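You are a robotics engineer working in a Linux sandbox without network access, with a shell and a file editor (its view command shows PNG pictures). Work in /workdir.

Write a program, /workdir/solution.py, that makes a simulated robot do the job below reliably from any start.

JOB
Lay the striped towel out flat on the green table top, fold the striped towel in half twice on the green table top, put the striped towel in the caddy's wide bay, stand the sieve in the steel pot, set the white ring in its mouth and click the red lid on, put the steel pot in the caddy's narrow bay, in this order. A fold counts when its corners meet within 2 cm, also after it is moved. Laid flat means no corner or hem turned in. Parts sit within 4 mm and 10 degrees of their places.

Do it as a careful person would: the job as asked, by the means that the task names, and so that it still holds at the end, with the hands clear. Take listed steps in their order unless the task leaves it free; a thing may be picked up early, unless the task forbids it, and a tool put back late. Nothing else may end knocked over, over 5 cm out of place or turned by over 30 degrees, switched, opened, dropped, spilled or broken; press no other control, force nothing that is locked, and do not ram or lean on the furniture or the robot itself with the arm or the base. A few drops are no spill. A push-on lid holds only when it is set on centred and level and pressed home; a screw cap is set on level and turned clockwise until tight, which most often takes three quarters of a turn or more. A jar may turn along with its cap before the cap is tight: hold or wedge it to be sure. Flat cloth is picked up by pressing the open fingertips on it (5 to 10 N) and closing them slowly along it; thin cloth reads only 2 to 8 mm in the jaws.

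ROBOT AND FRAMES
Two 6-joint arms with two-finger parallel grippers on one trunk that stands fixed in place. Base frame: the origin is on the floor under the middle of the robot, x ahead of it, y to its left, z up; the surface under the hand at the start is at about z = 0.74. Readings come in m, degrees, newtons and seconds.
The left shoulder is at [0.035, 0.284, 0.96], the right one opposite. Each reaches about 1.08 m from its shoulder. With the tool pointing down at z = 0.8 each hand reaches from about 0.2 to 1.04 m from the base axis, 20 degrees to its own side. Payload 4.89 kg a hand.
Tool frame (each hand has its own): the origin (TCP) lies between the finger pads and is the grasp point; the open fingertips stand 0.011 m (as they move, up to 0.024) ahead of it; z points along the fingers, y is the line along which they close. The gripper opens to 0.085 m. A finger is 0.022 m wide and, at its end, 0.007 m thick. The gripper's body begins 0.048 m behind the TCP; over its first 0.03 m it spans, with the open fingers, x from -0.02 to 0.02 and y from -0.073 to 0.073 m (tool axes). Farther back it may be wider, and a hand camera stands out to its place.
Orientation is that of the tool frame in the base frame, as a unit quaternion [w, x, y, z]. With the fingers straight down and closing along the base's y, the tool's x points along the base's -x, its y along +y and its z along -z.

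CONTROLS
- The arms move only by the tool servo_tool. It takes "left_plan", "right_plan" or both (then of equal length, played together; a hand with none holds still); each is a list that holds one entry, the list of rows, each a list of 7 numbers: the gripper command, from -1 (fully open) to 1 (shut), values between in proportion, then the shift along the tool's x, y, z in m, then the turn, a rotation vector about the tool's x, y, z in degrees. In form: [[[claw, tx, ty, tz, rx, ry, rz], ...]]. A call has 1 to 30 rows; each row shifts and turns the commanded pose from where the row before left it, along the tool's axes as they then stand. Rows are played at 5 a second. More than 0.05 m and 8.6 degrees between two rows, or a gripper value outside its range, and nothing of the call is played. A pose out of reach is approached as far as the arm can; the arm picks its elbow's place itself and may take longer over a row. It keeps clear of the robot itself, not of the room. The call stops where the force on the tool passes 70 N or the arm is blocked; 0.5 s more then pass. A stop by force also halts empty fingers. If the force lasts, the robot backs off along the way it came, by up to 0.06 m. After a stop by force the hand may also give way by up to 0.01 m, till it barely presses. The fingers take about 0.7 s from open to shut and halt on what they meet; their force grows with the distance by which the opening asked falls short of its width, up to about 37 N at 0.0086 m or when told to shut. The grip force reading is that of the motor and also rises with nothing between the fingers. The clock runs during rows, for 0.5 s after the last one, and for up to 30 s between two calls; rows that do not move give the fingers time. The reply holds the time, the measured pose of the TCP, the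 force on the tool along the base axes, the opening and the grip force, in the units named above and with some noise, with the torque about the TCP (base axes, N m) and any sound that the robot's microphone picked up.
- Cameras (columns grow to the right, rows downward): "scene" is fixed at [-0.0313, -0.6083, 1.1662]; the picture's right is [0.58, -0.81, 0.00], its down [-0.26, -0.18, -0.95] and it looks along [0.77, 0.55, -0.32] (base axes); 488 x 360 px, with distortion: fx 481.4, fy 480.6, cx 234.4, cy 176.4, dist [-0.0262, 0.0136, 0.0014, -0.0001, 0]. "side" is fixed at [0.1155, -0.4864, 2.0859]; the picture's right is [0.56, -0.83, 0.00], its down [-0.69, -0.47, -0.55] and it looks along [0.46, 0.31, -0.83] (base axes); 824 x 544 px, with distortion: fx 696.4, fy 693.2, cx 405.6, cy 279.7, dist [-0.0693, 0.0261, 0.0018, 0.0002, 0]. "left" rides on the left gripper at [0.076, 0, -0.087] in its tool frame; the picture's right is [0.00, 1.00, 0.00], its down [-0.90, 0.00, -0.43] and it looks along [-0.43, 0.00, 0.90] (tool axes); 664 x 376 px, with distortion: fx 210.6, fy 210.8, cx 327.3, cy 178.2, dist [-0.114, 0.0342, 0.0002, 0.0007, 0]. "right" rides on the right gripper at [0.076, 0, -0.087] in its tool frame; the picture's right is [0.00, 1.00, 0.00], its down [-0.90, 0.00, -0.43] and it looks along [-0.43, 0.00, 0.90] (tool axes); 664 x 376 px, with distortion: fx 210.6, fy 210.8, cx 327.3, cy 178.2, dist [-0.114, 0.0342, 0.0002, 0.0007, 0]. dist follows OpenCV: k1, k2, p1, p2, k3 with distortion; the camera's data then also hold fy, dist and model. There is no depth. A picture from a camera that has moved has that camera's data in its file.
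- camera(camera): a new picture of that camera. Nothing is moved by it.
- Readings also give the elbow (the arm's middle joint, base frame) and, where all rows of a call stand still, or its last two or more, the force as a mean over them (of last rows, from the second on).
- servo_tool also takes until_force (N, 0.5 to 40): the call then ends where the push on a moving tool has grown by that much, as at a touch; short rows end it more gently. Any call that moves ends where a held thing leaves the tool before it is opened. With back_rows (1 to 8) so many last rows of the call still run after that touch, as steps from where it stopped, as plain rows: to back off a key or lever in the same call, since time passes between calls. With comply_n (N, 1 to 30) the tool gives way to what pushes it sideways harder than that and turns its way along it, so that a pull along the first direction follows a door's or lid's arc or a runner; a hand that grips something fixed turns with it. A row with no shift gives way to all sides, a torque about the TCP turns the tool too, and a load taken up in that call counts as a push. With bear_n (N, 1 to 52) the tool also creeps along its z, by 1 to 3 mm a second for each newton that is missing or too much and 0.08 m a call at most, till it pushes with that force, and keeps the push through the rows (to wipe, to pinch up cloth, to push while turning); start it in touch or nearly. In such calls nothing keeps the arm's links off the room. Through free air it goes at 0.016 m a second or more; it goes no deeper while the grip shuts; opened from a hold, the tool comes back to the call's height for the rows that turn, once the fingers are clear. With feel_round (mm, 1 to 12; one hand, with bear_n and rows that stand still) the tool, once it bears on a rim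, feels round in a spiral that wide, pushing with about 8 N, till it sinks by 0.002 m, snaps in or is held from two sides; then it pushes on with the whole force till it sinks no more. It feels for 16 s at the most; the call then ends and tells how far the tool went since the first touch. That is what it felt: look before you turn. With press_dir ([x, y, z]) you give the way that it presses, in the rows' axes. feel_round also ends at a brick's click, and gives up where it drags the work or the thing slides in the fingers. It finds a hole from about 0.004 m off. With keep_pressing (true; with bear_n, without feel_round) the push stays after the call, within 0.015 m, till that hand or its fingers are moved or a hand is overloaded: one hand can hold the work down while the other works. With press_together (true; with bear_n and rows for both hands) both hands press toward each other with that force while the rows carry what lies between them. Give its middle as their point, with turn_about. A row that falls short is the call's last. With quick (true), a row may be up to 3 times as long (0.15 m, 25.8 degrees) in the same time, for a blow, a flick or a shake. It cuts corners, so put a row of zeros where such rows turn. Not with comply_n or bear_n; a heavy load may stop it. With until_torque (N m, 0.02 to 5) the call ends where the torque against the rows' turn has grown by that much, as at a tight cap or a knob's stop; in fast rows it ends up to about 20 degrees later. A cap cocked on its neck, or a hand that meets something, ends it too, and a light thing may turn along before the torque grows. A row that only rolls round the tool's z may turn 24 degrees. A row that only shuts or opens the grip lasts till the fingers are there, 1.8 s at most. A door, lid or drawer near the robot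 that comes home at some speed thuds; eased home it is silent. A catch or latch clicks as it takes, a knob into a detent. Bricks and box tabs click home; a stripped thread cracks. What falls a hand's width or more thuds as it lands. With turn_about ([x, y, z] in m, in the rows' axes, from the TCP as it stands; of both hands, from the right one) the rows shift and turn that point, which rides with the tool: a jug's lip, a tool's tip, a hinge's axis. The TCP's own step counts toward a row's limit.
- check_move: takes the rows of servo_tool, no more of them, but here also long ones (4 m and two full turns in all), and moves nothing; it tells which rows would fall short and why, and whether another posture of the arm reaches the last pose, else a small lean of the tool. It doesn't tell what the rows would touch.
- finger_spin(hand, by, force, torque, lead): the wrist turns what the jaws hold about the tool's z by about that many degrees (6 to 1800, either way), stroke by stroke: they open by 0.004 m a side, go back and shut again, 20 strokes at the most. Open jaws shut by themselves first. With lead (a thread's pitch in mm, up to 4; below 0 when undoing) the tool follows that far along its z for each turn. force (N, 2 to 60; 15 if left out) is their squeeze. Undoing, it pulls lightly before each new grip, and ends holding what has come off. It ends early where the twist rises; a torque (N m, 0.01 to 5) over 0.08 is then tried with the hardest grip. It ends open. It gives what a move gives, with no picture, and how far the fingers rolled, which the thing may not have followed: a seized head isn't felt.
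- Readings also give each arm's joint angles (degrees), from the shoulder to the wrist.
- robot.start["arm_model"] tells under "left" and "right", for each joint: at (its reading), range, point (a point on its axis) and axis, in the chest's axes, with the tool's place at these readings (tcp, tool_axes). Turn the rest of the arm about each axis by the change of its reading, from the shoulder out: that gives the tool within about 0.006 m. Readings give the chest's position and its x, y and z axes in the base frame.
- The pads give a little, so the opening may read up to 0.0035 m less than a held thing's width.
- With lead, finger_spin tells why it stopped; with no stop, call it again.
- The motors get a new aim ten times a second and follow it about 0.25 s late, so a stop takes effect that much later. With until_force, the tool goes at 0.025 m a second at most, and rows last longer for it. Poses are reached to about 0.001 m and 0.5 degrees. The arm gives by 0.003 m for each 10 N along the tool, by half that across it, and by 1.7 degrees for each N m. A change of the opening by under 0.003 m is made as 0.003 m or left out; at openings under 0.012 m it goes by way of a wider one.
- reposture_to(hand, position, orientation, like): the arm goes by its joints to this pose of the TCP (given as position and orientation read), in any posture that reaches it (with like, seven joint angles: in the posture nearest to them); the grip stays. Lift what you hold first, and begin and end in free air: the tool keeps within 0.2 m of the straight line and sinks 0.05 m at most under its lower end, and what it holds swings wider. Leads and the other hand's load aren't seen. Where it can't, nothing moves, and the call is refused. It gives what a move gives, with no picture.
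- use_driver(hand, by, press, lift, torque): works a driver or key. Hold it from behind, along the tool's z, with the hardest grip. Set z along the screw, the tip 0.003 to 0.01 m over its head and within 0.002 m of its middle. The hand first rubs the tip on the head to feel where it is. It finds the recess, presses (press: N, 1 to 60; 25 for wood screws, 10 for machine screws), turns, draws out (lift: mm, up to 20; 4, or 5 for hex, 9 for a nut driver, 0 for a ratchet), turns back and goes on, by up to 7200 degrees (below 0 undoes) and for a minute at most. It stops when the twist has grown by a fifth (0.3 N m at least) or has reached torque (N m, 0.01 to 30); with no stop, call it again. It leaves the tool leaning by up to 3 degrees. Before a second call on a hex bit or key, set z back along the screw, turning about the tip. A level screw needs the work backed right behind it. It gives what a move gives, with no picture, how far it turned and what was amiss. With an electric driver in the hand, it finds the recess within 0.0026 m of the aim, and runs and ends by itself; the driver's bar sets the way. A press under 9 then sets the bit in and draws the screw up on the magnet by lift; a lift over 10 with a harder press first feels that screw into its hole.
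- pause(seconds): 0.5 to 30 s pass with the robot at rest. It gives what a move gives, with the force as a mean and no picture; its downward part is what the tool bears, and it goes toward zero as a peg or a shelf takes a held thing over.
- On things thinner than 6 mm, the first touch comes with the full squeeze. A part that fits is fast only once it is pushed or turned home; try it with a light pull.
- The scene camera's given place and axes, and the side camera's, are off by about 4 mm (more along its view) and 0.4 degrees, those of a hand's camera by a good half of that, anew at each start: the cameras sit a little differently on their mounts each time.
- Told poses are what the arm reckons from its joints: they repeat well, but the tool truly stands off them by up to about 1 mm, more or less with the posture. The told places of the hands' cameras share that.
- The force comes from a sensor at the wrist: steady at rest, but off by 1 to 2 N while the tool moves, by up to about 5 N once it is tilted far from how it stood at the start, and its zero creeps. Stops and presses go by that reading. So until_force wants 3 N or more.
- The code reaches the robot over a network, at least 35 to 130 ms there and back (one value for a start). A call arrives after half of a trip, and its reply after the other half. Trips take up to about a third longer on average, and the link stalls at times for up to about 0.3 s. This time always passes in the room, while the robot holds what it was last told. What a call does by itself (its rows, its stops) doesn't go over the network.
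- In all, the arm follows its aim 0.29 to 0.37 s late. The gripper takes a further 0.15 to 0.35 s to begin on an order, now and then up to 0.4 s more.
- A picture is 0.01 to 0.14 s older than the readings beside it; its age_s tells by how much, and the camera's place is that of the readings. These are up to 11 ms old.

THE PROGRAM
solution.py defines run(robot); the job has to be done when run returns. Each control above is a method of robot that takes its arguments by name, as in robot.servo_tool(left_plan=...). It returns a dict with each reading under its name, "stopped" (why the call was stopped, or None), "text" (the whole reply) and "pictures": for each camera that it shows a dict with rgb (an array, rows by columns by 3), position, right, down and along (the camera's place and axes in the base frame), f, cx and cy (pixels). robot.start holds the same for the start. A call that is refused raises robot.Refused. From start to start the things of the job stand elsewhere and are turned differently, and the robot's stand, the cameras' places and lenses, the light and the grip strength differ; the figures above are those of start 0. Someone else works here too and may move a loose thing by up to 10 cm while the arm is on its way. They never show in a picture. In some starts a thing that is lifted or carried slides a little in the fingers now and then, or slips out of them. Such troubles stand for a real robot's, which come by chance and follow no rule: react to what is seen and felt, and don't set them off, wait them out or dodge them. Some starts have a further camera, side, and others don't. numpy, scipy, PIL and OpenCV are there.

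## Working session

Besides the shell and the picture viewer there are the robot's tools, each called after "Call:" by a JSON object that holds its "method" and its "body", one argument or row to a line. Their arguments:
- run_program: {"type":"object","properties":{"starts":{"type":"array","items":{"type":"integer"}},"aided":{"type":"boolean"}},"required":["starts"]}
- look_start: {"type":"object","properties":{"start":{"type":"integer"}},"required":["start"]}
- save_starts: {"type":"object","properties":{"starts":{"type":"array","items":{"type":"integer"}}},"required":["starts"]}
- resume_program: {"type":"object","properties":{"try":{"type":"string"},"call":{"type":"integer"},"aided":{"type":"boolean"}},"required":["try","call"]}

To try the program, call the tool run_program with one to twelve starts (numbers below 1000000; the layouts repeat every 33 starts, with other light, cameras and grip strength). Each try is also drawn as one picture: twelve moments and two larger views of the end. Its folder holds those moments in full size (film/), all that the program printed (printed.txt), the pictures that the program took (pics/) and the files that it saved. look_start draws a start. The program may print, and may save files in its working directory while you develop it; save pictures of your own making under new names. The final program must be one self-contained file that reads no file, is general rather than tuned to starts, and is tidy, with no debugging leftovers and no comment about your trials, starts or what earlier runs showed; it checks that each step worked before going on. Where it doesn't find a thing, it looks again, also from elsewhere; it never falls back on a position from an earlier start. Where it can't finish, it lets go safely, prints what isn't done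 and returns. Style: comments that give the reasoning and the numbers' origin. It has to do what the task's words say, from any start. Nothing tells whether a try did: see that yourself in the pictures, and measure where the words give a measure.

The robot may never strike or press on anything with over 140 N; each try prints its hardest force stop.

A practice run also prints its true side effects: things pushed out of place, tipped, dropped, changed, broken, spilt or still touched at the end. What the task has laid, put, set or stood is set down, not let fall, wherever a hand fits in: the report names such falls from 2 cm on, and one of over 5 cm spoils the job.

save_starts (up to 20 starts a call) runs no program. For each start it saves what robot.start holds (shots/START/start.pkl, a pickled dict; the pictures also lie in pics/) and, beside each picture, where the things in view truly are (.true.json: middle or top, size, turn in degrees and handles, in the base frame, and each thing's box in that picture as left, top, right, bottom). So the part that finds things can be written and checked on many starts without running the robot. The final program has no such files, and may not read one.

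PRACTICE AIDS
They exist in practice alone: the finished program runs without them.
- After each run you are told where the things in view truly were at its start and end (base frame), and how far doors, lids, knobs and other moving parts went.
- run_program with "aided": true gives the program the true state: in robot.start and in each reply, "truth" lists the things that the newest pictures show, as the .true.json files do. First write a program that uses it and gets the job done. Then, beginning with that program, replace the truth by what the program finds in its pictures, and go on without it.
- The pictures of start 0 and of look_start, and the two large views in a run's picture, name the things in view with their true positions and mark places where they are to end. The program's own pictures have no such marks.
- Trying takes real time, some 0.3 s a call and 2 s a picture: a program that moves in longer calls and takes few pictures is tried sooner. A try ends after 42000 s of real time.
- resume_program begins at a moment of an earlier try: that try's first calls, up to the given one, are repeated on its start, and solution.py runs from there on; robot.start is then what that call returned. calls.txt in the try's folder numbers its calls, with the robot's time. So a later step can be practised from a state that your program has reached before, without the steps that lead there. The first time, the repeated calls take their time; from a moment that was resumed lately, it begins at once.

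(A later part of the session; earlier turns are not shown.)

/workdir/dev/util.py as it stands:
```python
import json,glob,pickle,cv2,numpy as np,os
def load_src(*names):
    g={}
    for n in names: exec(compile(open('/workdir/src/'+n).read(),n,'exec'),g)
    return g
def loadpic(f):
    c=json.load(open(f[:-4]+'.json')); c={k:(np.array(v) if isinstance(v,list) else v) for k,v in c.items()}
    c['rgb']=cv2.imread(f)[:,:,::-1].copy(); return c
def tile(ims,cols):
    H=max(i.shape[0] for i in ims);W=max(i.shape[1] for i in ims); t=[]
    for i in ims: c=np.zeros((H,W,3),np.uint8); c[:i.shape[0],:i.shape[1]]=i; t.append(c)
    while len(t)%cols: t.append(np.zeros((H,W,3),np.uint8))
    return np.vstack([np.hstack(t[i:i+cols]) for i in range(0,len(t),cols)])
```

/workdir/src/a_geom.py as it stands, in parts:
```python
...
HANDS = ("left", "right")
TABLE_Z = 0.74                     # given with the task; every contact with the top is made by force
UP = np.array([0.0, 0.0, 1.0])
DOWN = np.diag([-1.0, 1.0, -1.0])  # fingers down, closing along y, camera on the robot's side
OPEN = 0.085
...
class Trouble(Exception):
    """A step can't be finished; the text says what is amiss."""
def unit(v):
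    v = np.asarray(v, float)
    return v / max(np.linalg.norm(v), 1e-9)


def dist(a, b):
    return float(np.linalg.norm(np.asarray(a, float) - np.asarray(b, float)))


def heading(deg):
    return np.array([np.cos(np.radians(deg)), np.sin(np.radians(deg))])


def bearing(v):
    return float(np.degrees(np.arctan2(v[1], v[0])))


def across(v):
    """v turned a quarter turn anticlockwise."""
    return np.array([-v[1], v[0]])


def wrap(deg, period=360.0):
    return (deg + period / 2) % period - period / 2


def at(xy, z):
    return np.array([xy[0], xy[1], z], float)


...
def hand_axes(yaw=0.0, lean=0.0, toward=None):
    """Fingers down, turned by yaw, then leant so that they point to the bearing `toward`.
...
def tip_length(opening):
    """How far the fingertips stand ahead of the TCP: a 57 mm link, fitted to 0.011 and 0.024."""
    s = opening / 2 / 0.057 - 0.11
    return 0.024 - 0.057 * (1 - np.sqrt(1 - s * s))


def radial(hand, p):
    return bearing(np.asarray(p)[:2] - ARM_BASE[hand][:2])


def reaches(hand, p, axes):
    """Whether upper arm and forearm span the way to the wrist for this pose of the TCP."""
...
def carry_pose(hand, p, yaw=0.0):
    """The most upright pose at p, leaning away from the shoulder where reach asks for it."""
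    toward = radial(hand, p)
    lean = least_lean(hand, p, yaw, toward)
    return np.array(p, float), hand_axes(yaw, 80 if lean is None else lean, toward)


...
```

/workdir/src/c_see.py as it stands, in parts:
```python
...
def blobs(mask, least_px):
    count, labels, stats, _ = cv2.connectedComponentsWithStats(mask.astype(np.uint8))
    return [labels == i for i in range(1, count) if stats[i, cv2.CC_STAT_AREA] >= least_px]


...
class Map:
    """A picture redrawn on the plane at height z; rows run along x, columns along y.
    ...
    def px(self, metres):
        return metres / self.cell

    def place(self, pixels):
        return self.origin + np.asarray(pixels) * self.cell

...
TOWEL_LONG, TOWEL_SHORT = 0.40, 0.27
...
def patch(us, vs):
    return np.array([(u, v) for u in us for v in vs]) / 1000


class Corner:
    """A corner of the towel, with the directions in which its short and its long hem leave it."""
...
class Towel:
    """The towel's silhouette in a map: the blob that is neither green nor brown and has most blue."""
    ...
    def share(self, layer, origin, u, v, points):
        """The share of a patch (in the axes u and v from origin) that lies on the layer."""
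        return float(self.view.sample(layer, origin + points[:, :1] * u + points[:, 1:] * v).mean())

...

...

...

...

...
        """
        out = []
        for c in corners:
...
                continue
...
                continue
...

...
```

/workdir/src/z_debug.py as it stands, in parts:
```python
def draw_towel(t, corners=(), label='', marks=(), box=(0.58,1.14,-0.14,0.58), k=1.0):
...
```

View /workdir/dev/m.png

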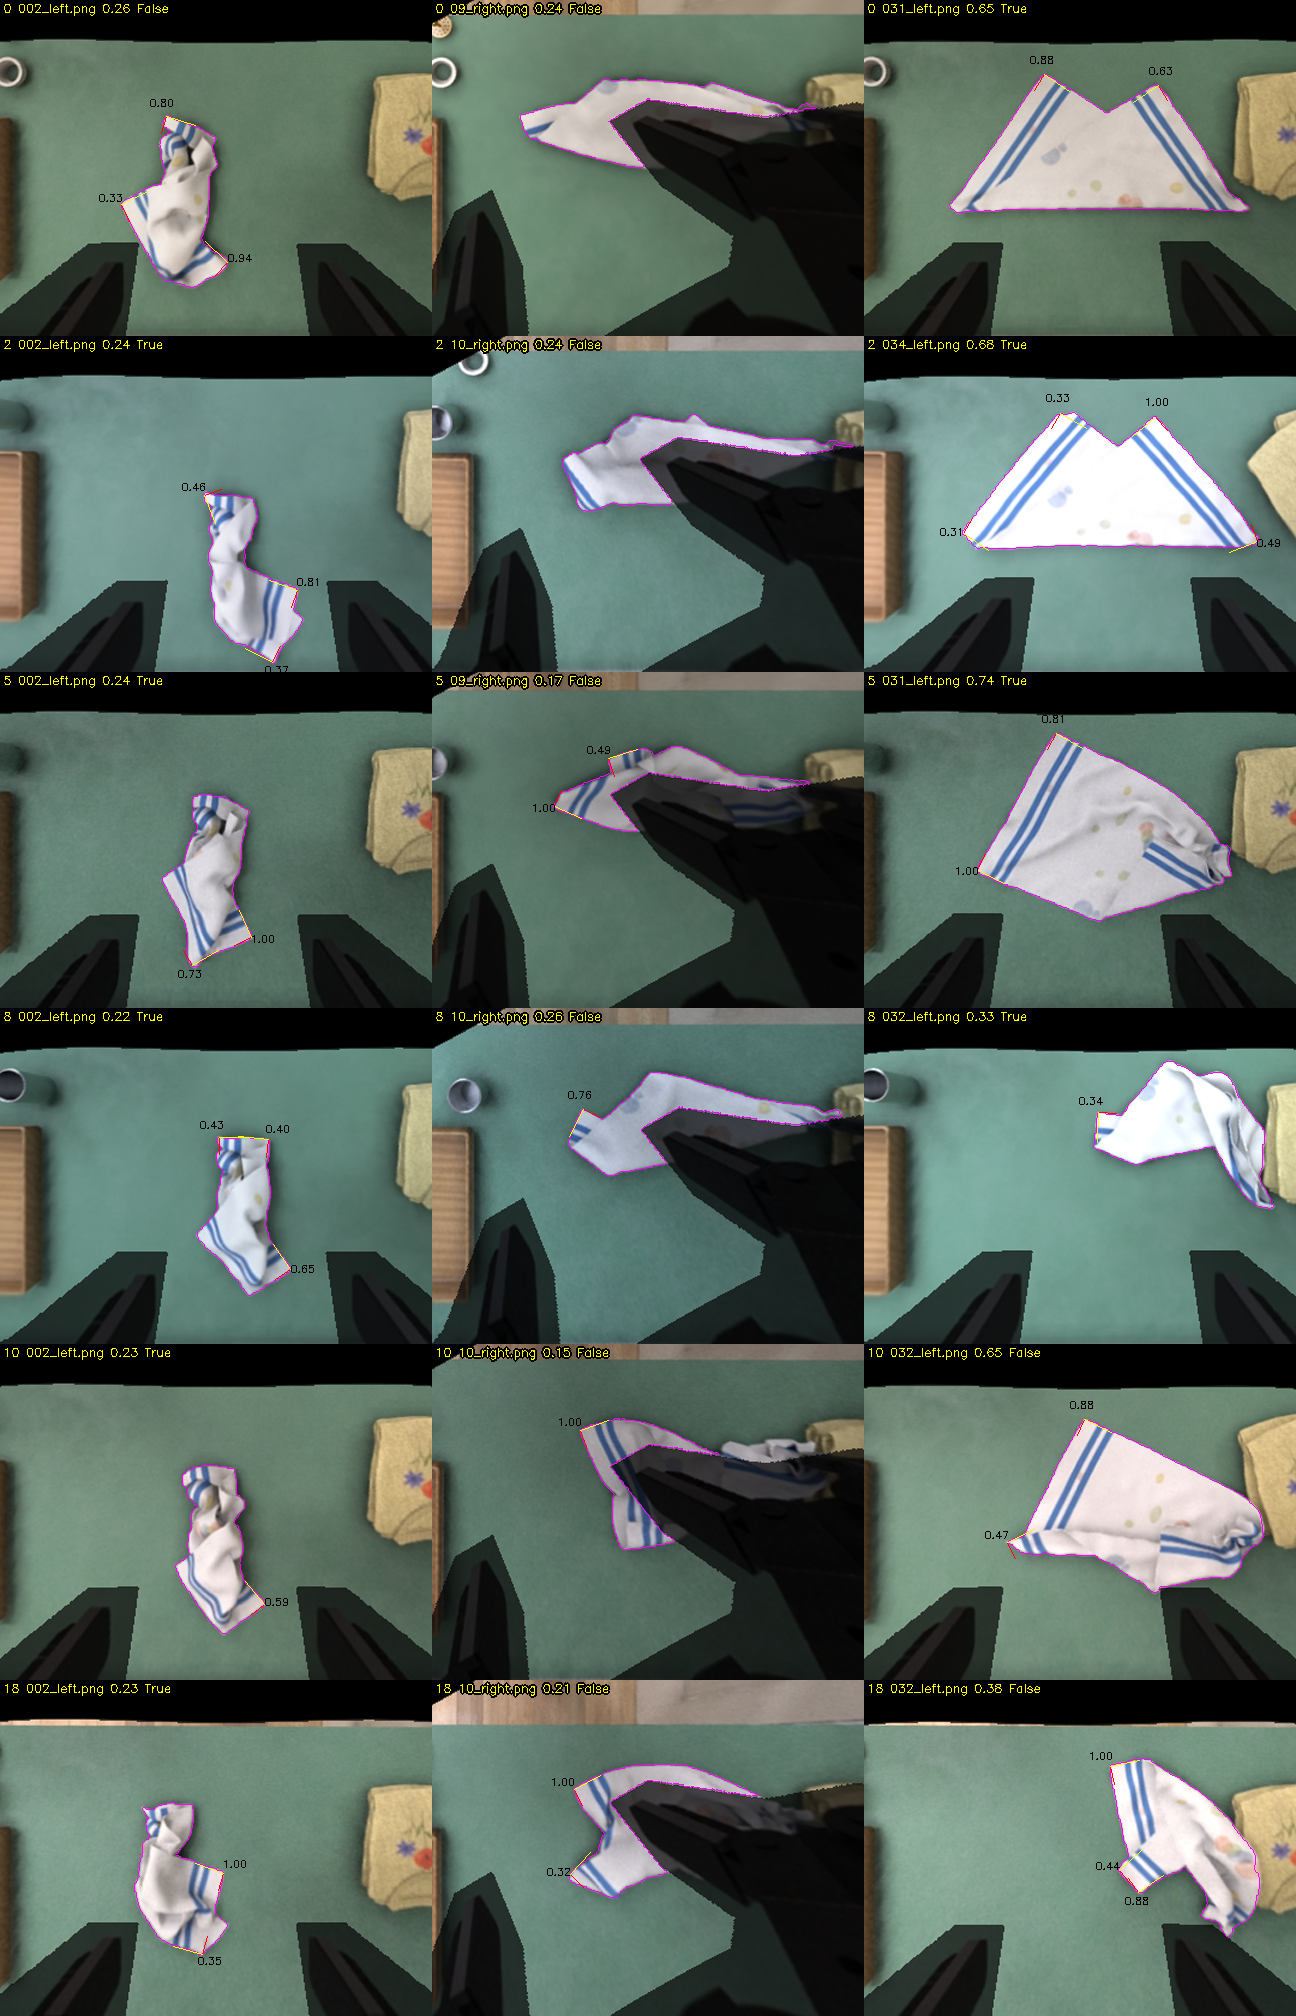

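```bash
cd /workdir
cat > src/b_move.py <<'E'
# ----------------------------------------------------------------------------------------------
# Moving
# ----------------------------------------------------------------------------------------------

class To:
    """A waypoint. What is left out stays as it is; `rows` is the least time, in fifths of a second."""

    def __init__(self, p=None, axes=None, opening=None, rows=1):
        self.p, self.axes, self.opening, self.rows = p, axes, opening, rows


class Arms:
    """Turns waypoints in the base frame into servo_tool's rows and keeps the latest readings."""

    def __init__(self, robot):
        self.robot, self.reply = robot, robot.start
        self.aim = {h: self.pose(h) for h in HANDS}
        self.opening = {h: min(OPEN, self.width(h)) for h in HANDS}
        self.opening = {h: 0.0 if self.reply[h + '_gripper_force'] > 20 else self.opening[h] for h in HANDS}  #DBG

    def pose(self, hand):
        w, x, y, z = self.reply[hand + "_orientation"]
        return np.array(self.reply[hand + "_position"]), Rotation.from_quat([x, y, z, w]).as_matrix()

    def width(self, hand):
        return self.reply[hand + "_gripper_width"]

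    def force(self, hand):
        return np.array(self.reply.get(hand + "_mean force", self.reply[hand + "_ft_force"]))

    def picture(self, camera):
        reply = self.robot.camera(camera=camera)
        dbg_picture(camera, reply)  #DBG
        return reply["pictures"][camera]

    def pause(self, seconds=0.5):
        self.reply = self.robot.pause(seconds=seconds)
        dbg_call(self, 'pause', HANDS)  #DBG

    def move(self, ways, **options):
        """Plays {hand: [To, ...]}; the hands' legs run in step. True if nothing cut the move short."""
        # A little under servo_tool's limits of 0.05 m and 8.6 degrees a row; quick rows may be longer.
        step, swing = (0.09, 20.0) if options.get("quick") else (0.045, 8.3)
        rows = {h: [] for h in ways}
        for i in range(max(map(len, ways.values()))):
            legs, count = {}, 1
            for hand, way in ways.items():
                to = way[i] if i < len(way) else To()
                p, axes = self.aim[hand]
                goal = (p if to.p is None else np.array(to.p, float), axes if to.axes is None else to.axes)
                spin = Rotation.from_matrix(axes.T @ goal[1]).as_rotvec(degrees=True)
                count = max(count, to.rows, int(np.ceil(max(dist(goal[0], p) / step, dist(spin, 0) / swing))))
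                legs[hand] = goal, spin, self.opening[hand] if to.opening is None else to.opening
            for hand, (goal, spin, opening) in legs.items():
                p, axes = self.aim[hand]
                for w in np.linspace(self.opening[hand], opening, count + 1)[1:]:
                    claw = np.clip(1 - 2 * w / OPEN, -1, 1)
                    rows[hand].append([float(v) for v in (claw, *(axes.T @ (goal[0] - p) / count), *(spin / count))])
                    axes = axes @ Rotation.from_rotvec(spin / count, degrees=True).as_matrix()
                self.aim[hand], self.opening[hand] = goal, opening
        whole = True
        for first in range(0, len(next(iter(rows.values()))), 30):
            plans = {h + "_plan": [r[first:first + 30]] for h, r in rows.items()}
            self.reply = self.robot.servo_tool(**plans, **options)
            dbg_call(self, f'{len(next(iter(plans.values()))[0])} rows {options or ""}', ways)  #DBG
            if self.reply["stopped"]:
                whole = False
                break
        for hand in ways:
            # Rows go on from the robot's last aim, not from the reading, so the aim is only taken
            # from the reading where the two have parted by more than the arm's lag.
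            p, axes = self.pose(hand)
            off = dist(p, self.aim[hand][0])
            twist = np.degrees(Rotation.from_matrix(axes.T @ self.aim[hand][1]).magnitude())
            if "bear_n" in options:
                self.aim[hand] = p + 0.0003 * options["bear_n"] * axes[:, 2], self.aim[hand][1]
            elif not whole or off > 0.008 or twist > 3:
                self.aim[hand] = p, axes
                whole = False
        return whole


E
cat > src/d_towel.py <<'E'
# ----------------------------------------------------------------------------------------------
# Handling the towel
# ----------------------------------------------------------------------------------------------

PINCH = 0.03        # opening with which flat cloth is pinched up
MOST_LEAN = 40      # at the table; more, and the hand's camera would come within 3 cm of it
PARKED = {"left": To((0.6, 0.42, 1.02), DOWN, OPEN), "right": To((0.62, -0.25, 1.02), DOWN, OPEN)}


def tip_pose(xy, height, yaw, lean, opening=0.0):
    """The pose at which the fingertips' lowest edge is `height` over the table at xy."""
    axes = hand_axes(yaw, lean)
    ends = at(xy, TABLE_Z + height) + 0.011 * np.sign(lean) * -axes[:, 0] * min(1, abs(lean) / 15)
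    return ends - tip_length(opening) * axes[:, 2], axes


def table_lean(hand, xy, yaw, height=0.02):
    """The least lean about the closing line that brings the fingertips to xy, or None."""
    for lean in range(0, MOST_LEAN + 1, 2):
        if reaches(hand, *tip_pose(xy, height, yaw, lean)):
            return lean
    return None


class Pinch:
    """A place to pinch cloth. The inner finger comes down at `anchor` and stays there, so that the
    rest of the towel isn't pulled; the other comes down further along `outward` and sweeps in."""

    def __init__(self, hand, anchor, outward, opening=PINCH, slack=45):
        self.hand, self.anchor, self.opening = hand, np.asarray(anchor, float), opening
        best = radial(hand, anchor) + wrap(bearing(outward) - 90 - radial(hand, anchor), 180)
        self.lean = None
        # Where reach is short, the closing line is turned so that the lean is away from the shoulder.
        for given in range(0, slack + 1, 5):
            self.yaw = best + np.sign(radial(hand, anchor) - best) * given
            self.lean = table_lean(hand, anchor, self.yaw)
            if self.lean is not None:
                break
        side = heading(self.yaw + 90)
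        self.outward = side if side @ outward > 0 else -side

    def possible(self):
        return self.lean is not None


class TowelJob:
    def __init__(self, arms):
        self.arms = arms
        self.front = self.right = self.left = None      # the free part of the table

    # ---- looking

    def look(self, near, hand="left", height=1.05, park=True):
        """The towel as seen from above. `near` is about where its middle is."""
        arms = self.arms
        for attempt in range(4):
            # The picture is clear of the fingers from 0.19 behind the TCP to 0.18 ahead of it.
            ways = {hand: [To(*carry_pose(hand, at(near, height)), OPEN)]}
            if park:
                ways.update({h: [PARKED[h]] for h in HANDS if h != hand})
            arms.move(ways, quick=True)
            towel = Towel(Map(arms.picture(hand)))
            dbg_towel(towel)  #DBG
            if towel.found and (towel.whole or attempt == 3 or not park):
                return towel
            if towel.found:
                near = (towel.rim.min(0) + towel.rim.max(0)) / 2
                near[0] = min(near[0] - 0.02 * attempt, 0.92)
            height += 0.04
        raise Trouble("the towel wasn't found on the table")

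    def survey(self):
        """Finds the towel, the table's front edge and the free stretch between the other things."""
        views = [Map(self.arms.robot.start["pictures"][h]) for h in HANDS]
        seen = [t for t in map(Towel, views) if t.found]
        near = max(seen, key=lambda t: t.area).centre if seen else np.array([0.85, 0.2])
        near = np.array([0.8, 0.2]) if RESUME else near  #DBG
        towel = self.look(np.array([min(near[0] - 0.06, 0.86), near[1]]))
        fronts = []
        for view in views + [towel.view]:
            strip = view.table & (np.abs(view.xy[..., 1] - towel.centre[1]) < 0.2)
            rows = np.flatnonzero(strip.sum(1) > view.px(0.15))
            if len(rows) and view.seen[max(rows[0] - 4, 0)].any():
                # From in front of the table, its 3 cm edge face is seen too, and drawn too near.
                edge = view.place([rows[0], 0])[0]
                fronts.append(edge + max(0, edge - view.eye[0]) * 0.03 / (view.eye[2] - TABLE_Z))
        self.front = max(fronts)
        things = towel.view.xy[np.any(blobs(towel.obstacles, 0.0004 / towel.view.cell ** 2), 0)]
        things = things[(things[:, 0] > self.front + 0.02) & (things[:, 0] < self.front + 0.4)]
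        ys = things[:, 1]
        self.right = max(ys[ys < towel.centre[1]], default=towel.centre[1] - 0.3)
        self.left = min(ys[ys > towel.centre[1]], default=towel.centre[1] + 0.3)
        self.middle = np.array([self.front + 0.035 + TOWEL_SHORT / 2, (self.left + self.right) / 2 - 0.005])
        log('survey', fronts, self.right, self.left, self.middle)  #DBG
        return towel

    # ---- taking hold and letting go

    def pinch(self, *pinches):
        """Presses the open fingertips on the cloth and closes them along it; True if all hold cloth."""
        arms = self.arms
        over, down, shut = {}, {}, {}
        for p in pinches:
            centre = p.anchor + p.outward * p.opening / 2
            ready, axes = tip_pose(centre, 0.005, p.yaw, p.lean, p.opening)
            hover = ready - 0.05 * axes[:, 2] + 0.02 * UP
            over[p.hand] = [To(hover, axes, p.opening)]
            down[p.hand] = [To(ready + 0.012 * UP, rows=2), To(ready)]
            shut[p.hand] = [To(ready - 0.004 * UP), To(rows=2),
                            To(ready - 0.004 * UP - at(p.outward, 0) * p.opening / 2, opening=0, rows=VAR['close']), To(rows=2)]
        arms.move(over, quick=True)
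        if not arms.move(down):
            return False
        arms.move(shut, bear_n=7)
        if any(arms.width(p.hand) > 0.012 for p in pinches):
            arms.pause()
        return self.holding(*[p.hand for p in pinches])

    def holding(self, *hands):
        """Cloth reads 2 to 8 mm in the jaws, empty jaws 0."""
        return all(self.arms.width(h) > 0.0008 for h in hands)

    def let_go(self, outward, opening=0.04):
        """Opens so that the inner finger stays and the outer one sweeps the pinched cloth out again."""
        arms, ways = self.arms, {}
        for hand, direction in outward.items():
            p, axes = arms.aim[hand]
            side = axes[:, 1] * np.sign(axes[:2, 1] @ direction)
            p = p + side * opening / 2 * abs(unit(side[:2]) @ direction)
            ways[hand] = [To(p, opening=opening, rows=3), To(p + 0.003 * UP, rows=3),
                          To(p - 0.03 * axes[:, 2] + 0.01 * UP, rows=2), To(p - 0.05 * axes[:, 2] + 0.08 * UP)]
        arms.move(ways)

    # ---- spreading

    def hang_and_trail(self, towel, corner):
        """Lifts the towel by one corner. The opposite corner then hangs lowest, and trails behind as
        the towel is lowered sideways; the right hand takes it there."""
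        arms = self.arms
        first = corner_pinch("left", corner)
        if not self.pinch(first):
            return self.let_go({"left": first.outward})
        x, y = self.front + 0.15, self.right + 0.1
        yaw = first.yaw
        top = TABLE_Z + np.hypot(TOWEL_LONG, TOWEL_SHORT) + 0.04
        path = [at(first.anchor, TABLE_Z + 0.2), (x, y, top), (x, y + 0.1, top - 0.07),
                (x, y + 0.24, top - 0.16), (x, y + 0.48, top - 0.28)]
        way = [To(*carry_pose("left", p, yaw)) for p in path]
        way[2].rows = 4
        arms.move({"left": way})
        if not self.holding("left"):
            return None
        end = self.look(np.array([x + 0.03, y + 0.08]), "right", 1.0, park=False)
        held = arms.aim["left"][0][:2]
        corners = [c for c in end.corners() if dist(c.xy, held) > 0.3]
        corners.sort(key=lambda c: -(c.score + 5 * dist(c.xy, held)))
        tip = end.tip(end.rim[np.linalg.norm(end.rim - held, axis=1).argmax()])
        corner = corners[0] if corners and dist(corners[0].xy, held) > dist(tip.xy, held) - 0.05 else tip
        second = corner_pinch("right", corner)
        log('trail', corner.xy, corner.score, second.yaw, second.lean)  #DBG
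        if not (second.possible() and self.pinch(second)):
            arms.move({"right": [To(arms.aim["right"][0] + 0.08 * UP, opening=PINCH)]})
            arms.move({"left": [To(*carry_pose("left", (x, self.left - 0.1, TABLE_Z + 0.04), yaw))]})
            return self.let_go({"left": np.array([0, 1.0])})
        span = dist(arms.aim["left"][0], arms.aim["right"][0])
        yaws = {"left": yaw, "right": second.yaw}
        return self.lay(yaws, min(span, 0.45) - 0.03, 1, taut=0.47)

    def lay(self, yaws, span, direction, taut=None):
        """Lifts the towel clear with both hands, and lays it down trailing behind them as they move
        along x (direction +1: away from the robot). It is dragged some 4 cm, which pulls it flat."""
        arms = self.arms
        hang = TOWEL_SHORT - 0.015
        end = self.middle[0] + direction * (TOWEL_SHORT / 2 - 0.015)

        def both(back, height, rows=1):
            return {h: To(*carry_pose(h, (end - direction * back, self.middle[1] + s * span / 2, TABLE_Z + height),
                                      yaws[h]), rows=rows) for h, s in zip(HANDS, (1, -1))}

        def play(*stations, **options):
            return arms.move({h: [s[h] for s in stations] for h in HANDS}, **options)

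        rise = {h: To(*carry_pose(h, at(arms.aim[h][0], max(arms.aim[h][0][2], TABLE_Z + 0.14)),
                                  bearing(arms.aim[h][1][:, 1]) - 90)) for h in HANDS}
        start = (hang + 0.07, hang + 0.06)
        play(rise, both(*start))
        if taut and self.holding(*HANDS):
            span = taut
            if not play(both(*start), until_force=3.5):
                # The towel gives about 1 cm for each newton; most of that is handed back.
                span = dist(arms.aim["left"][0], arms.aim["right"][0]) - 0.015
            log('span', span)  #DBG
        last = {h: To(*tip_pose((end, self.middle[1] + s * span / 2), 0.004, yaws[h],
                                table_lean(h, (end, self.middle[1] + s * span / 2), yaws[h]) or 0), rows=2)
                for h, s in zip(HANDS, (1, -1))}
        if not all(table_lean(h, last[h].p[:2], yaws[h]) is not None for h in HANDS):
            last = both(0, 0.035, 2)
        play(both(*start, rows=2), both(hang - 0.02, hang - 0.03, 4), both(0.06, 0.07), last)
        self.let_go({"left": np.array([0, 1.0]), "right": np.array([0, -1.0])})

    def lay_by_hem(self, ends):
        """Takes the two ends of a long hem and lays the towel out from it."""
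        left, right = ends
        along = unit(left.xy - right.xy)
        inward = across(along) * np.sign(across(along) @ (left.short + right.short))
        pinches = [Pinch(h, c.xy - s * along * (PINCH + 0.008) + 0.013 * inward, s * along)
                   for h, c, s in zip(HANDS, ends, (1, -1))]
        log('hem', left.xy, right.xy, [(p.yaw, p.lean) for p in pinches])  #DBG
        if not self.pinch(*pinches):
            return self.let_go({p.hand: p.outward for p in pinches})
        swing = 90 - bearing(along)
        yaws = {p.hand: wrap(p.yaw + swing, 180) for p in pinches}
        # The face that was up stays up, so that the corners aren't twisted in the fingers.
        direction = -1 if inward @ heading(-swing) > 0 else 1
        return self.lay(yaws, dist(pinches[0].anchor, pinches[1].anchor), direction)

    def spread(self, towel):
        for _ in range(VAR['rounds']):
            if towel.flat():
                return towel
            corners = towel.corners()
            hems = [e for e in towel.long_hems(corners)
                    if all(Pinch(h, c.xy, e[0].xy - e[1].xy).possible() for h, c in zip(HANDS, e))]
            if hems:
                self.lay_by_hem(hems[0])
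            else:
                corners = [c for c in corners + towel.tips() if corner_pinch("left", c).possible()]
                log('hang', corners[0].xy, corners[0].score)  #DBG
                self.hang_and_trail(towel, corners[0])
            towel = self.look(self.middle + [0.01, 0])
        if not towel.flat():
            raise Trouble("the towel doesn't lie flat")
        return towel

    # ---- folding

    def fold_over(self, pinches, targets, roll):
        """Carries pinched cloth to the targets, low enough that the lower half isn't dragged."""
        arms, ways = self.arms, {}
        if not self.pinch(*pinches):
            self.let_go({p.hand: p.outward for p in pinches})
            return False
        for p, target in zip(pinches, targets):
            reach = dist(p.anchor, target)
            ways[p.hand] = []
            for part, height, rows in ((0.08, 0.13, 2), (0.3, 0.33, 2), (0.5, 0.4, 2), (0.7, 0.3, 2), (0.9, 0.13, 2), (1, 0, 2)):
                xy = p.anchor + part * (target - p.anchor)
                lean = p.lean + (roll - p.lean) * min(1, part / 0.9)
                lean = max(lean, table_lean(p.hand, xy, p.yaw, height * reach) or lean)
                ways[p.hand].append(To(*tip_pose(xy, VAR['drop'] + height * reach, p.yaw, lean), rows=rows))
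        arms.move(ways)
        dbg_truth(arms)  #DBG
        self.let_go({p.hand: p.outward for p in pinches}, VAR['letgo'])
        return True

    def fold_lengthwise(self, towel):
        near_right, near_left, far_left, far_right = towel.frame()
        along = unit(near_left + far_left - near_right - far_right)
        away = -across(along)
        inset, margin = PINCH + 0.008, 0.013
        pinches = [Pinch(h, c - s * along * inset - margin * away, s * along, slack=0)
                   for h, c, s in zip(HANDS, (far_left, far_right), (1, -1))]
        targets = [c - s * along * inset + margin * away for c, s in zip((near_left, near_right), (1, -1))]
        log('fold1', towel.frame(), [(p.yaw, p.lean) for p in pinches])  #DBG
        self.fold_over(pinches, targets, VAR['roll1'])

    def fold_across(self, towel):
        near_right, near_left, far_left, far_right = towel.frame()
        along = unit(near_left + far_left - near_right - far_right)
        away = -across(along)
        w, margin = VAR['w2'], 0.014
        pinch = Pinch("left", (near_left + far_left) / 2 - margin * along + w / 2 * away, -away, w, slack=0)
        pinch.lean = -VAR['lean2'] * np.sign(heading(pinch.yaw) @ along)
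        target = (near_right + far_right) / 2 + margin * along + w / 2 * away
        log('fold2', towel.frame(), pinch.yaw, pinch.lean)  #DBG
        self.fold_over([pinch], [target], -VAR['roll2'] * np.sign(heading(pinch.yaw) @ -along))


def corner_pinch(hand, corner):
    """A pinch that straddles a corner 2.2 cm in from its tip, where it is as wide as the jaws."""
    side = across(corner.inward)
    centre = corner.xy + 0.022 * corner.inward
    pinch = Pinch(hand, centre, side, 0.036, slack=90)
    pinch.anchor = centre - pinch.outward * pinch.opening / 2
    return pinch


E
python3 - <<'E'
s=open('/workdir/src/c_see.py').read().rstrip('\n')
s+='''

    def tip(self, xy):
        """A place on the rim as a makeshift corner that points away from the cloth round it."""
        near = self.view.xy[self.mask & (np.linalg.norm(self.view.xy - xy, axis=-1) < 0.04)]
        inward = bearing(near.mean(0) - xy)
        return Corner(np.asarray(xy, float), heading(inward - 45), heading(inward + 45), 0.0)

    def tips(self):
        """The silhouette's outermost places, farthest from its middle first."""
        places = [self.rim[(self.rim @ heading(a)).argmax()] for a in range(0, 360, 45)]
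        return [self.tip(p) for p in sorted(places, key=lambda p: -dist(p, self.centre))]

    def long_hems(self, corners):
        """Pairs (left, right) of corners with a straight long hem between them, best first.

        The far end need not look like a corner: it is enough that the silhouette comes to a point
        there. Of two flaps, the one whose stripes are whole lies on top and lifts off freely.
        """
        out = []
        for c in corners:
            if c.score < 0.45:
                continue
            reach = (self.rim - c.xy) @ c.long
            reach[np.abs((self.rim - c.xy) @ c.short) > 0.045] = 0
            ends = [e for e in corners if abs(dist(e.xy, c.xy) - TOWEL_LONG) < 0.025
                    and unit(e.xy - c.xy) @ c.long > 0.98 and e.long @ c.long < -0.9]
            end = ends[0] if ends else self.tip(self.rim[reach.argmax()])
            along = unit(end.xy - c.xy)
            inward = across(along) * np.sign(across(along) @ c.short)
            covered = self.share(self.mask, c.xy, along, inward, patch(np.arange(30, 370, 10), (15,)))
            striped = self.share(self.blue, end.xy, -along, inward, patch(np.arange(15, 70, 3), (6, 12, 18)))
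            if abs(dist(end.xy, c.xy) - TOWEL_LONG) > 0.025 or covered < 0.95 or striped < 0.1:
                continue
            end = Corner(end.xy, inward, -along, end.score)
            stripes = np.array([self.share(self.blue, c.xy, c.short, c.long, patch((u,), np.arange(0, 90, 2)))
                                for u in np.arange(10, 225, 5)])
            merit = 0.3 * c.score + end.score + 3 * (stripes > 0.8 * np.median(stripes)).mean() * (np.median(stripes) > 0.15)
            if abs(along[1]) > 0.3:
                out.append((merit, sorted((c, end), key=lambda k: -k.xy[1])))
        return [pair for _, pair in sorted(out, key=lambda o: -o[0])]

    def frame(self):
        """The corners of the four-sided figure fitted to the rim: near right, near left, far left,
        far right. Lines are fitted to the middle of each side, as the corners are blurred."""
        box = cv2.boxPoints(cv2.minAreaRect((self.rim * 1000).astype(np.float32))) / 1000
        box = box[np.argsort([bearing(p - box.mean(0)) % 360 for p in box])][[2, 1, 0, 3]]
        lines = []
        for a, b in zip(box, np.roll(box, -1, 0)):
            u = unit(b - a)
            along, off = (self.rim - a) @ u / dist(a, b), np.abs((self.rim - a) @ across(u))
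            side = self.rim[(along > 0.05) & (along < 0.95) & (off < 0.025)]
            if len(side) < 5:
                return box
            ux, uy, x, y = cv2.fitLine((side * 1000).astype(np.float32), cv2.DIST_L1, 0, 0.01, 0.01).ravel()
            lines.append((across([ux, uy]), across([ux, uy]) @ [x, y] / 1000))
        return np.array([np.linalg.solve([m[0], n[0]], [m[1], n[1]]) for m, n in zip(lines[-1:] + lines, lines)])

    def misfit(self):
        """How far the rim falls short of the fitted figure: at its corners, and anywhere along it."""
        frame = self.frame()
        sides = np.concatenate([np.linspace(a, b, 30) for a, b in zip(frame, np.roll(frame, -1, 0))])
        gaps = np.linalg.norm(sides[:, None] - self.rim, axis=-1).min(1)
        return gaps[::30], gaps.max()

    def flat(self):
        frame = self.frame()
        sides = np.sort(np.linalg.norm(frame - np.roll(frame, -1, 0), axis=1))
        wanted = np.array([TOWEL_SHORT, TOWEL_SHORT, TOWEL_LONG, TOWEL_LONG])
        log('flat?', sides, self.misfit(), [round(c.score, 2) for c in self.corners()])  #DBG
        return np.abs(sides - wanted).max() < 0.012 and self.misfit()[1] < 0.009


'''
open('/workdir/src/c_see.py','w').write(s)
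E
cat >> src/z_debug.py <<'E'


import time as _time, os as _os, json as _json
np.set_printoptions(precision=4, suppress=True, linewidth=200)
_DBG = {'n': 0, 't': 0.0, 'k': 0, 'quiet': False}
RESUME = False
VAR = {}
def log(*a):
    if _DBG['quiet']: return
    with open('log.txt', 'a') as f:
        print(*[np.round(x, 4).tolist() if isinstance(x, (np.ndarray, np.floating, float)) else x for x in a], file=f)
def dbg_call(arms, what, hands):
    r = arms.reply; _DBG['n'] += 1
    extra = [l for l in r['text'].split('\n') if not l.startswith(('left_', 'right_', 'chest', 'time_s')) and 'joints allow' not in l]
    log(f"[{_DBG['n']}] t={r['time_s']} +{r['time_s']-_DBG['t']:.1f} {what}", *[f"| {h[0]} {r[h+'_position']} e={np.round(1000*(arms.pose(h)[0]-arms.aim[h][0]),1).tolist()} F={np.round(arms.force(h),1).tolist()} w={r[h+'_gripper_width']}" for h in hands], *(['!!', r['stopped']] if r['stopped'] else []), *extra)
    _DBG['t'] = r['time_s']
def dbg_picture(camera, r):
    _DBG['n'] += 1; log(f"[{_DBG['n']}] cam {camera}")
    _DBG['truth'] = {x['name']: x for x in r.get('truth', [])}
    for x in r.get('truth', []):
        if 'towel' in x['name'] and not _DBG.get('notowel'):
            c = np.array(x['own_corners']); d = lambda i, j: round(1000*dist(c[i], c[j]))
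            log('   TRUE', c, 'open', x['lies_open'], 'top', x['top_z'], 'd01,23,03,12,02,13', [d(0,1), d(2,3), d(0,3), d(1,2), d(0,2), d(1,3)])
def dbg_truth(arms):
    if 'truth' in arms.robot.start: arms.picture('scene')
def dbg_towel(t, name=''):
    _DBG['k'] += 1
    tr = _DBG.get('truth', {}).get('striped towel')
    cv2.imwrite(f"v{_DBG['n']:03d}.png", draw_towel(t, t.corners() if t.found else (), f"{_DBG['n']} {t.area/0.108:.2f}" if t.found else '', marks=tr['own_corners'] if tr else (), k=1.5))
E
cat > dev/build.py <<'E'
import sys,re
final='final' in sys.argv
main=[a for a in sys.argv[1:] if a.endswith('.py')] or ['src/y_main.py']
import glob
parts=sorted(f for f in glob.glob('/workdir/src/[0a-x]_*.py'))+main+([] if final else ['/workdir/src/z_debug.py'])
s=''
for f in parts:
    t=open(f).read()
    if final: t=''.join(l for l in t.splitlines(True) if not l.rstrip().endswith('#DBG'))
    s+=t.rstrip('\n')+'\n\n\n'
s=s.rstrip('\n')+'\n'
compile(s,'solution.py','exec'); open('/workdir/solution.py','w').write(s); print(len(s.splitlines()),'lines')
E
cat > dev/e3.py <<'E'
def run(robot):
    rng=np.random.default_rng(int(abs(robot.start['left_position'][0])*1e4)+1)
    VAR.update(close=int(rng.choice([3,6])),rounds=4,drop=0.008,letgo=0.04,roll1=int(rng.choice([0,35,65])),w2=float(rng.choice([0.03,0.06])))
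    k=int(rng.integers(2)); VAR.update(lean2=[0,30][k],roll2=[0,35][k])
    log(VAR)
    arms=Arms(robot); job=TowelJob(arms)
    try:
        t=job.spread(job.survey()); log('FLAT')
        job.fold_lengthwise(t); t=job.look(job.middle-[0.04,0],height=1.0); log('FOLD1')
        job.fold_across(t); t=job.look(job.middle-[0.04,0.08],height=0.98); log('FOLD2')
    except Trouble as e: log('TROUBLE',e)
E
python3 dev/build.py dev/e3.py
cat > dev/t2.py <<'E'
import sys,time; sys.path.insert(0,'dev')
from util import *
g=load_src('a_geom.py','b_move.py','c_see.py','d_towel.py','z_debug.py'); globals().update(g)
g['log']=print
for s in (0,2,5,8,10,18):
    f=[f for f in sorted(glob.glob(f'runs/004_start{s}/pics/*t.png')) if '/000' not in f]
    t=Towel(Map(loadpic(f[-1]))); cs=t.corners(); print(s,t.flat(),[(a.xy,b.xy) for a,b in t.long_hems(cs)])
    t=Towel(Map(loadpic(f[0]))); print('   ',[(c.xy,round(c.score,2),corner_pinch('left',c).yaw,corner_pinch('left',c).lean) for c in t.corners()])
E
python3 dev/t2.py
cat > dev/fake.py <<'E'
# dry run: a stub robot that plays rows kinematically and returns canned pictures (catches crashes only)
import sys; sys.path.insert(0,'dev')
from util import *
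from scipy.spatial.transform import Rotation
class Fake:
    class Refused(Exception): pass
    def __init__(s,start,pics):
        s.start=pickle.load(open(f'/workdir/shots/{start}/start.pkl','rb')); s.r=dict(s.start); s.pics=list(pics)
    def servo_tool(s,**k):
        r=dict(s.r); 
        for h in('left','right'):
            if h+'_plan' in k:
                p=np.array(r[h+'_position']); q=r[h+'_orientation']; R=Rotation.from_quat([*q[1:],q[0]]); m=3 if k.get('quick') else 1
                assert 1<=len(k[h+'_plan'][0])<=30
                for row in k[h+'_plan'][0]:
                    assert np.linalg.norm(row[1:4])<=0.05*m and np.linalg.norm(row[4:])<=8.6*m and abs(row[0])<=1
                    p=p+R.apply(row[1:4]); R=R*Rotation.from_rotvec(row[4:],degrees=True)
                q=R.as_quat(); r[h+'_position']=p.round(4).tolist(); r[h+'_orientation']=[q[3],*q[:3]]; r[h+'_gripper_width']=max(0.003,round((1-row[0])*0.0425,4)); n=len(k[h+'_plan'][0])
        r['time_s']=round(r['time_s']+0.2*n+0.5,1); s.r=r; return r
    def pause(s,seconds): return s.r
    def camera(s,camera):
        f=s.pics.pop(0) if len(s.pics)>1 else s.pics[0]
        return dict(s.r,pictures={camera:loadpic(f)})
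if __name__=='__main__':
    g={}; exec(compile(open('/workdir/solution.py').read(),'/workdir/solution.py','exec'),g)
    pics=[os.path.abspath(f) for f in sys.argv[2:]]
    os.makedirs('/tmp/fake',exist_ok=True); os.chdir('/tmp/fake'); open('log.txt','w')
    g['run'](Fake(int(sys.argv[1]),pics))
E
P=runs/004_start0/pics; python3 dev/fake.py 0 $P/002_left.png $P/002_left.png $P/002_left.png $P/002_left.png $P/009_right.png $P/031_left.png; cut -c1-210 /tmp/fake/log.txt | head -42
```

```text
799 lines
flat? [0.0496 0.281  0.3439 0.5073] (array([0.003 , 0.0205, 0.0022, 0.0098]), np.float64(0.05812335136640208)) [np.float64(0.88), np.float64(0.63)]
0 False [(array([0.722 , 0.3492]), array([0.926, 0.004])), (array([0.926, 0.5  ]), array([0.704, 0.159]))]
    [(array([1.016, 0.238]), np.float64(0.94), np.float64(-67.90216805976921), 36), (array([0.7735, 0.1368]), np.float64(0.8), np.float64(27.321215696195072), 0), (array([0.9206, 0.062 ]), np.float64(0.33), np.float64(-97.94006907254263), 36)]
flat? [0.2314 0.2557 0.2566 0.5135] (array([0.0284, 0.0147, 0.0124, 0.0228]), np.float64(0.03433534211178094)) [np.float64(1.0), np.float64(0.49), np.float64(0.33), np.float64(0.31)]
2 False []
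    [(array([1.003 , 0.3555]), np.float64(0.81), np.float64(-64.43578876973392), 26), (array([0.845, 0.2  ]), np.float64(0.46), np.float64(66.33912954361303), 0), (array([1.1229, 0.3131]), np.float64(0.37), np.float64(-72.32400203236769), None)]
flat? [0.2379 0.2695 0.3402 0.4062] (array([0.0046, 0.0389, 0.1175, 0.0022]), np.float64(0.11754438517166355)) [np.float64(1.0), np.float64(0.81)]
5 False []
    [(array([1.022, 0.278]), np.float64(1.0), np.float64(48.99999999999997), 36), (array([1.0689, 0.1797]), np.float64(0.73), np.float64(-13.826966545259674), 30)]
flat? [0.1767 0.1827 0.2332 0.3158] (array([0.0835, 0.0094, 0.0013, 0.0035]), np.float64(0.08352735655386354)) [np.float64(0.34)]
8 False []
    [(array([1.0155, 0.3432]), np.float64(0.65), np.float64(58.66762678420368), 36), (array([0.794 , 0.2251]), np.float64(0.43), np.float64(43.11572711125238), 0), (array([0.7986, 0.3065]), np.float64(0.4), np.float64(-51.1711417001365), 0)]
flat? [0.1172 0.253  0.3538 0.3722] (array([0.0046, 0.0239, 0.0015, 0.006 ]), np.float64(0.03870000696892433)) [np.float64(0.88), np.float64(0.47)]
10 False []
    [(array([1.0133, 0.2999]), np.float64(0.59), np.float64(-70.79981784343391), 34)]
flat? [0.1609 0.1983 0.2983 0.3143] (array([0.0241, 0.0476, 0.0014, 0.0815]), np.float64(0.08145981649512408)) [np.float64(1.0), np.float64(0.88), np.float64(0.44)]
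18 False []
    [(array([0.9007, 0.232 ]), np.float64(1.0), np.float64(-63.00000000000001), 0), (array([1.0358, 0.1973]), np.float64(0.35), np.float64(31.18997653789463), 32)]
{'close': 6, 'rounds': 4, 'drop': 0.008, 'letgo': 0.04, 'roll1': 0, 'w2': 0.06, 'lean2': 0, 'roll2': 0}
[1] t=1.3 +1.3 4 rows {'quick': True} | l [0.8507, 0.1814, 1.05] e=[0.0, 0.0, 0.0] F=[0.0, 0.0, 0.0] w=0.085 | r [0.62, -0.25, 1.02] e=[0.0, 0.0, 0.0] F=[0.0, 0.0, 0.0] w=0.085
[2] cam left
[3] t=2.0 +0.7 1 rows {'quick': True} | l [0.915, 0.15, 1.09] e=[0.0, 0.0, 0.0] F=[0.0, 0.0, 0.0] w=0.085 | r [0.62, -0.25, 1.02] e=[0.0, 0.0, 0.0] F=[0.0, 0.0, 0.0] w=0.085
[4] cam left
[5] t=2.7 +0.7 1 rows {'quick': True} | l [0.895, 0.15, 1.13] e=[0.0, 0.0, -0.0] F=[0.0, 0.0, 0.0] w=0.085 | r [0.62, -0.25, 1.02] e=[0.0, 0.0, 0.0] F=[0.0, 0.0, 0.0] w=0.085
[6] cam left
[7] t=3.4 +0.7 1 rows {'quick': True} | l [0.875, 0.15, 1.17] e=[0.0, 0.0, -0.0] F=[0.0, 0.0, 0.0] w=0.085 | r [0.62, -0.25, 1.02] e=[0.0, 0.0, 0.0] F=[0.0, 0.0, 0.0] w=0.085
[8] cam left
survey [np.float64(0.6035167025862068), np.float64(0.604)] -0.1 0.472 [0.774, 0.181]
flat? [0.09969999641180038, 0.23600000143051147, 0.24699999392032623, 0.3517000079154968] (array([0.1594, 0.0066, 0.0048, 0.0132]), np.float64(0.15935261452212424)) [np.float64(0.94), np.float64(0.8), np.float6
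hang [1.016, 0.238] 0.9412
[9] t=4.9 +1.5 5 rows {'quick': True} | l [1.0041, 0.2474, 0.8303] e=[-0.0, -0.0, -0.0] F=[0.0, 0.0, 0.0] w=0.036
[10] t=6.0 +1.1 3 rows  | l [1.0152, 0.2202, 0.7698] e=[0.0, 0.0, -0.1] F=[0.0, 0.0, 0.0] w=0.036
[11] t=8.7 +2.7 11 rows {'bear_n': 7} | l [0.9985, 0.2134, 0.7658] e=[0.0, -0.0, -0.1] F=[0.0, 0.0, 0.0] w=0.003
[12] t=15.0 +6.3 29 rows  | l [0.7535, 0.4811, 0.9843] e=[-0.5, 1.1, 1.7] F=[0.0, 0.0, 0.0] w=0.003
[13] t=16.5 +1.5 5 rows {'quick': True} | r [0.784, 0.08, 1.0] e=[0.0, -0.0, 0.0] F=[0.0, 0.0, 0.0] w=0.085
[14] cam right
trail [0.778, 0.006] 0.0 73.6171 0
[15] t=17.8 +1.3 4 rows {'quick': True} | r [0.7842, 0.0271, 0.8378] e=[-0.0, -0.0, 0.0] F=[0.0, 0.0, 0.0] w=0.036
[16] t=18.9 +1.1 3 rows  | r [0.7842, 0.0271, 0.7678] e=[-0.0, -0.0, 0.0] F=[0.0, 0.0, 0.0] w=0.036
[17] t=21.6 +2.7 11 rows {'bear_n': 7} | r [0.8015, 0.022, 0.7638] e=[0.0, -0.0, 0.0] F=[0.0, 0.0, 0.0] w=0.003
[18] t=24.1 +2.5 10 rows  | l [0.5685, 0.3921, 1.0567] e=[-0.5, 1.1, 1.7] F=[0.0, 0.0, 0.0] w=0.003 | r [0.569, -0.029, 1.0571] e=[0.0, -0.0, 2.1] F=[0.0, 0.0, 0.0] w=0.003
[19] t=24.8 +0.7 1 rows {'until_force': 3.5} | l [0.5685, 0.4171, 1.0567] e=[-0.5, 1.1, 1.7] F=[0.0, 0.0, 0.0] w=0.003 | r [0.569, -0.054, 1.0571] e=[0.0, -0.0, 2.1] F=[0.0, 0.0, 0.0] w=0.003
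span 0.47
[20] t=28.1 +3.3 14 rows  | l [0.8935, 0.4171, 0.7694] e=[-0.5, 1.1, 1.7] F=[0.0, 0.0, 0.0] w=0.003 | r [0.8942, -0.0534, 0.7698] e=[0.0, -0.0, 2.1] F=[0.0, 0.0, 0.0] w=0.003
[21] t=30.6 +2.5 10 rows  | l [0.9005, 0.4199, 0.8994] e=[-0.5, 1.1, 1.7] F=[0.0, 0.0, 0.0] w=0.04 | r [0.8991, -0.0567, 0.8998] e=[-0.0, -0.0, 2.1] F=[0.0, 0.0, 0.0] w=0.04
[22] t=32.1 +1.5 5 rows {'quick': True} | l [0.7835, 0.1821, 1.0517] e=[-0.5, 1.1, 1.7] F=[0.0, 0.0, 0.0] w=0.085 | r [0.62, -0.25, 1.0221] e=[0.0, 0.0, 2.1] F=[0.0, 0.0, 0.0] w=0.085
[23] cam left
flat? [0.04960000142455101, 0.2809999883174896, 0.34389999508857727, 0.5073000192642212] (array([0.003 , 0.0205, 0.0022, 0.0098]), np.float64(0.05812335136640208)) [np.float64(0.88), np.float64(0.63)]
hem [0.722, 0.3492] [0.926, 0.004] [(np.float64(30.584950585689043), 0), (np.float64(30.584950585689036), 18)]
[24] t=33.6 +1.5 5 rows {'quick': True} | l [0.7444, 0.3371, 0.84] e=[-0.5, 1.1, 1.7] F=[0.0, 0.0, 0.0] w=0.03 | r [0.915, 0.0242, 0.8402] e=[0.0, -0.0, 2.1] F=[0.0, 0.0, 0.0] w=0.03
[25] t=34.7 +1.1 3 rows  | l [0.7444, 0.3371, 0.77] e=[-0.5, 1.1, 1.7] F=[0.0, 0.0, 0.0] w=0.03 | r [0.9283, 0.0321, 0.7726] e=[0.0, 0.0, 2.0] F=[0.0, 0.0, 0.0] w=0.03
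[26] t=37.4 +2.7 11 rows {'bear_n': 7} | l [0.752, 0.3242, 0.766] e=[-0.5, 1.1, 1.7] F=[0.0, 0.0, 0.0] w=0.003 | r [0.9207, 0.045, 0.7686] e=[0.0, 0.0, 2.0] F=[0.0, 0.0, 0.0] w=0.003
[27] t=39.9 +2.5 10 rows  | l [0.979, 0.3435, 1.0571] e=[-0.0, 0.0, 2.1] F=[0.0, 0.0, 0.0] w=0.003 | r [0.9784, 0.0182, 1.057] e=[-0.6, -0.3, 2.0] F=[0.0, 0.0, 0.0] w=0.003
[28] t=43.2 +3.3 14 rows  | l [0.654, 0.3435, 0.7698] e=[0.0, 0.0, 2.1] F=[0.0, 0.0, 0.0] w=0.003 | r [0.6534, 0.0182, 0.7697] e=[-0.6, -0.3, 2.0] F=[0.0, 0.0, 0.0] w=0.003
[29] t=45.7 +2.5 10 rows  | l [0.654, 0.3635, 0.8998] e=[0.0, 0.0, 2.1] F=[0.0, 0.0, 0.0] w=0.04 | r [0.6534, -0.0018, 0.8997] e=[-0.6, -0.3, 2.0] F=[0.0, 0.0, 0.0] w=0.04
[30] t=47.0 +1.3 4 rows {'quick': True} | l [0.784, 0.181, 1.0521] e=[0.0, -0.0, 2.1] F=[0.0, 0.0, 0.0] w=0.085 | r [0.6194, -0.2503, 1.022] e=[-0.6, -0.3, 2.0] F=[0.0, 0.0, 0.0] w=0.085
[31] cam left
flat? [0.04960000142455101, 0.2809999883174896, 0.34389999508857727, 0.5073000192642212] (array([0.003 , 0.0205, 0.0022, 0.0098]), np.float64(0.05812335136640208)) [np.float64(0.88), np.float64(0.63)]
hem [0.722, 0.3492] [0.926, 0.004] [(np.float64(30.584950585689043), 0), (np.float64(30.584950585689036), 18)]
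[32] t=48.5 +1.5 5 rows {'quick': True} | l [0.7449, 0.336, 0.8404] e=[0.0, 0.0, 2.1] F=[0.0, 0.0, 0.0] w=0.03 | r [0.9144, 0.0239, 0.8401] e=[-0.6, -0.3, 2.0] F=[0.0, 0.0, 0.0] w=0.03
```

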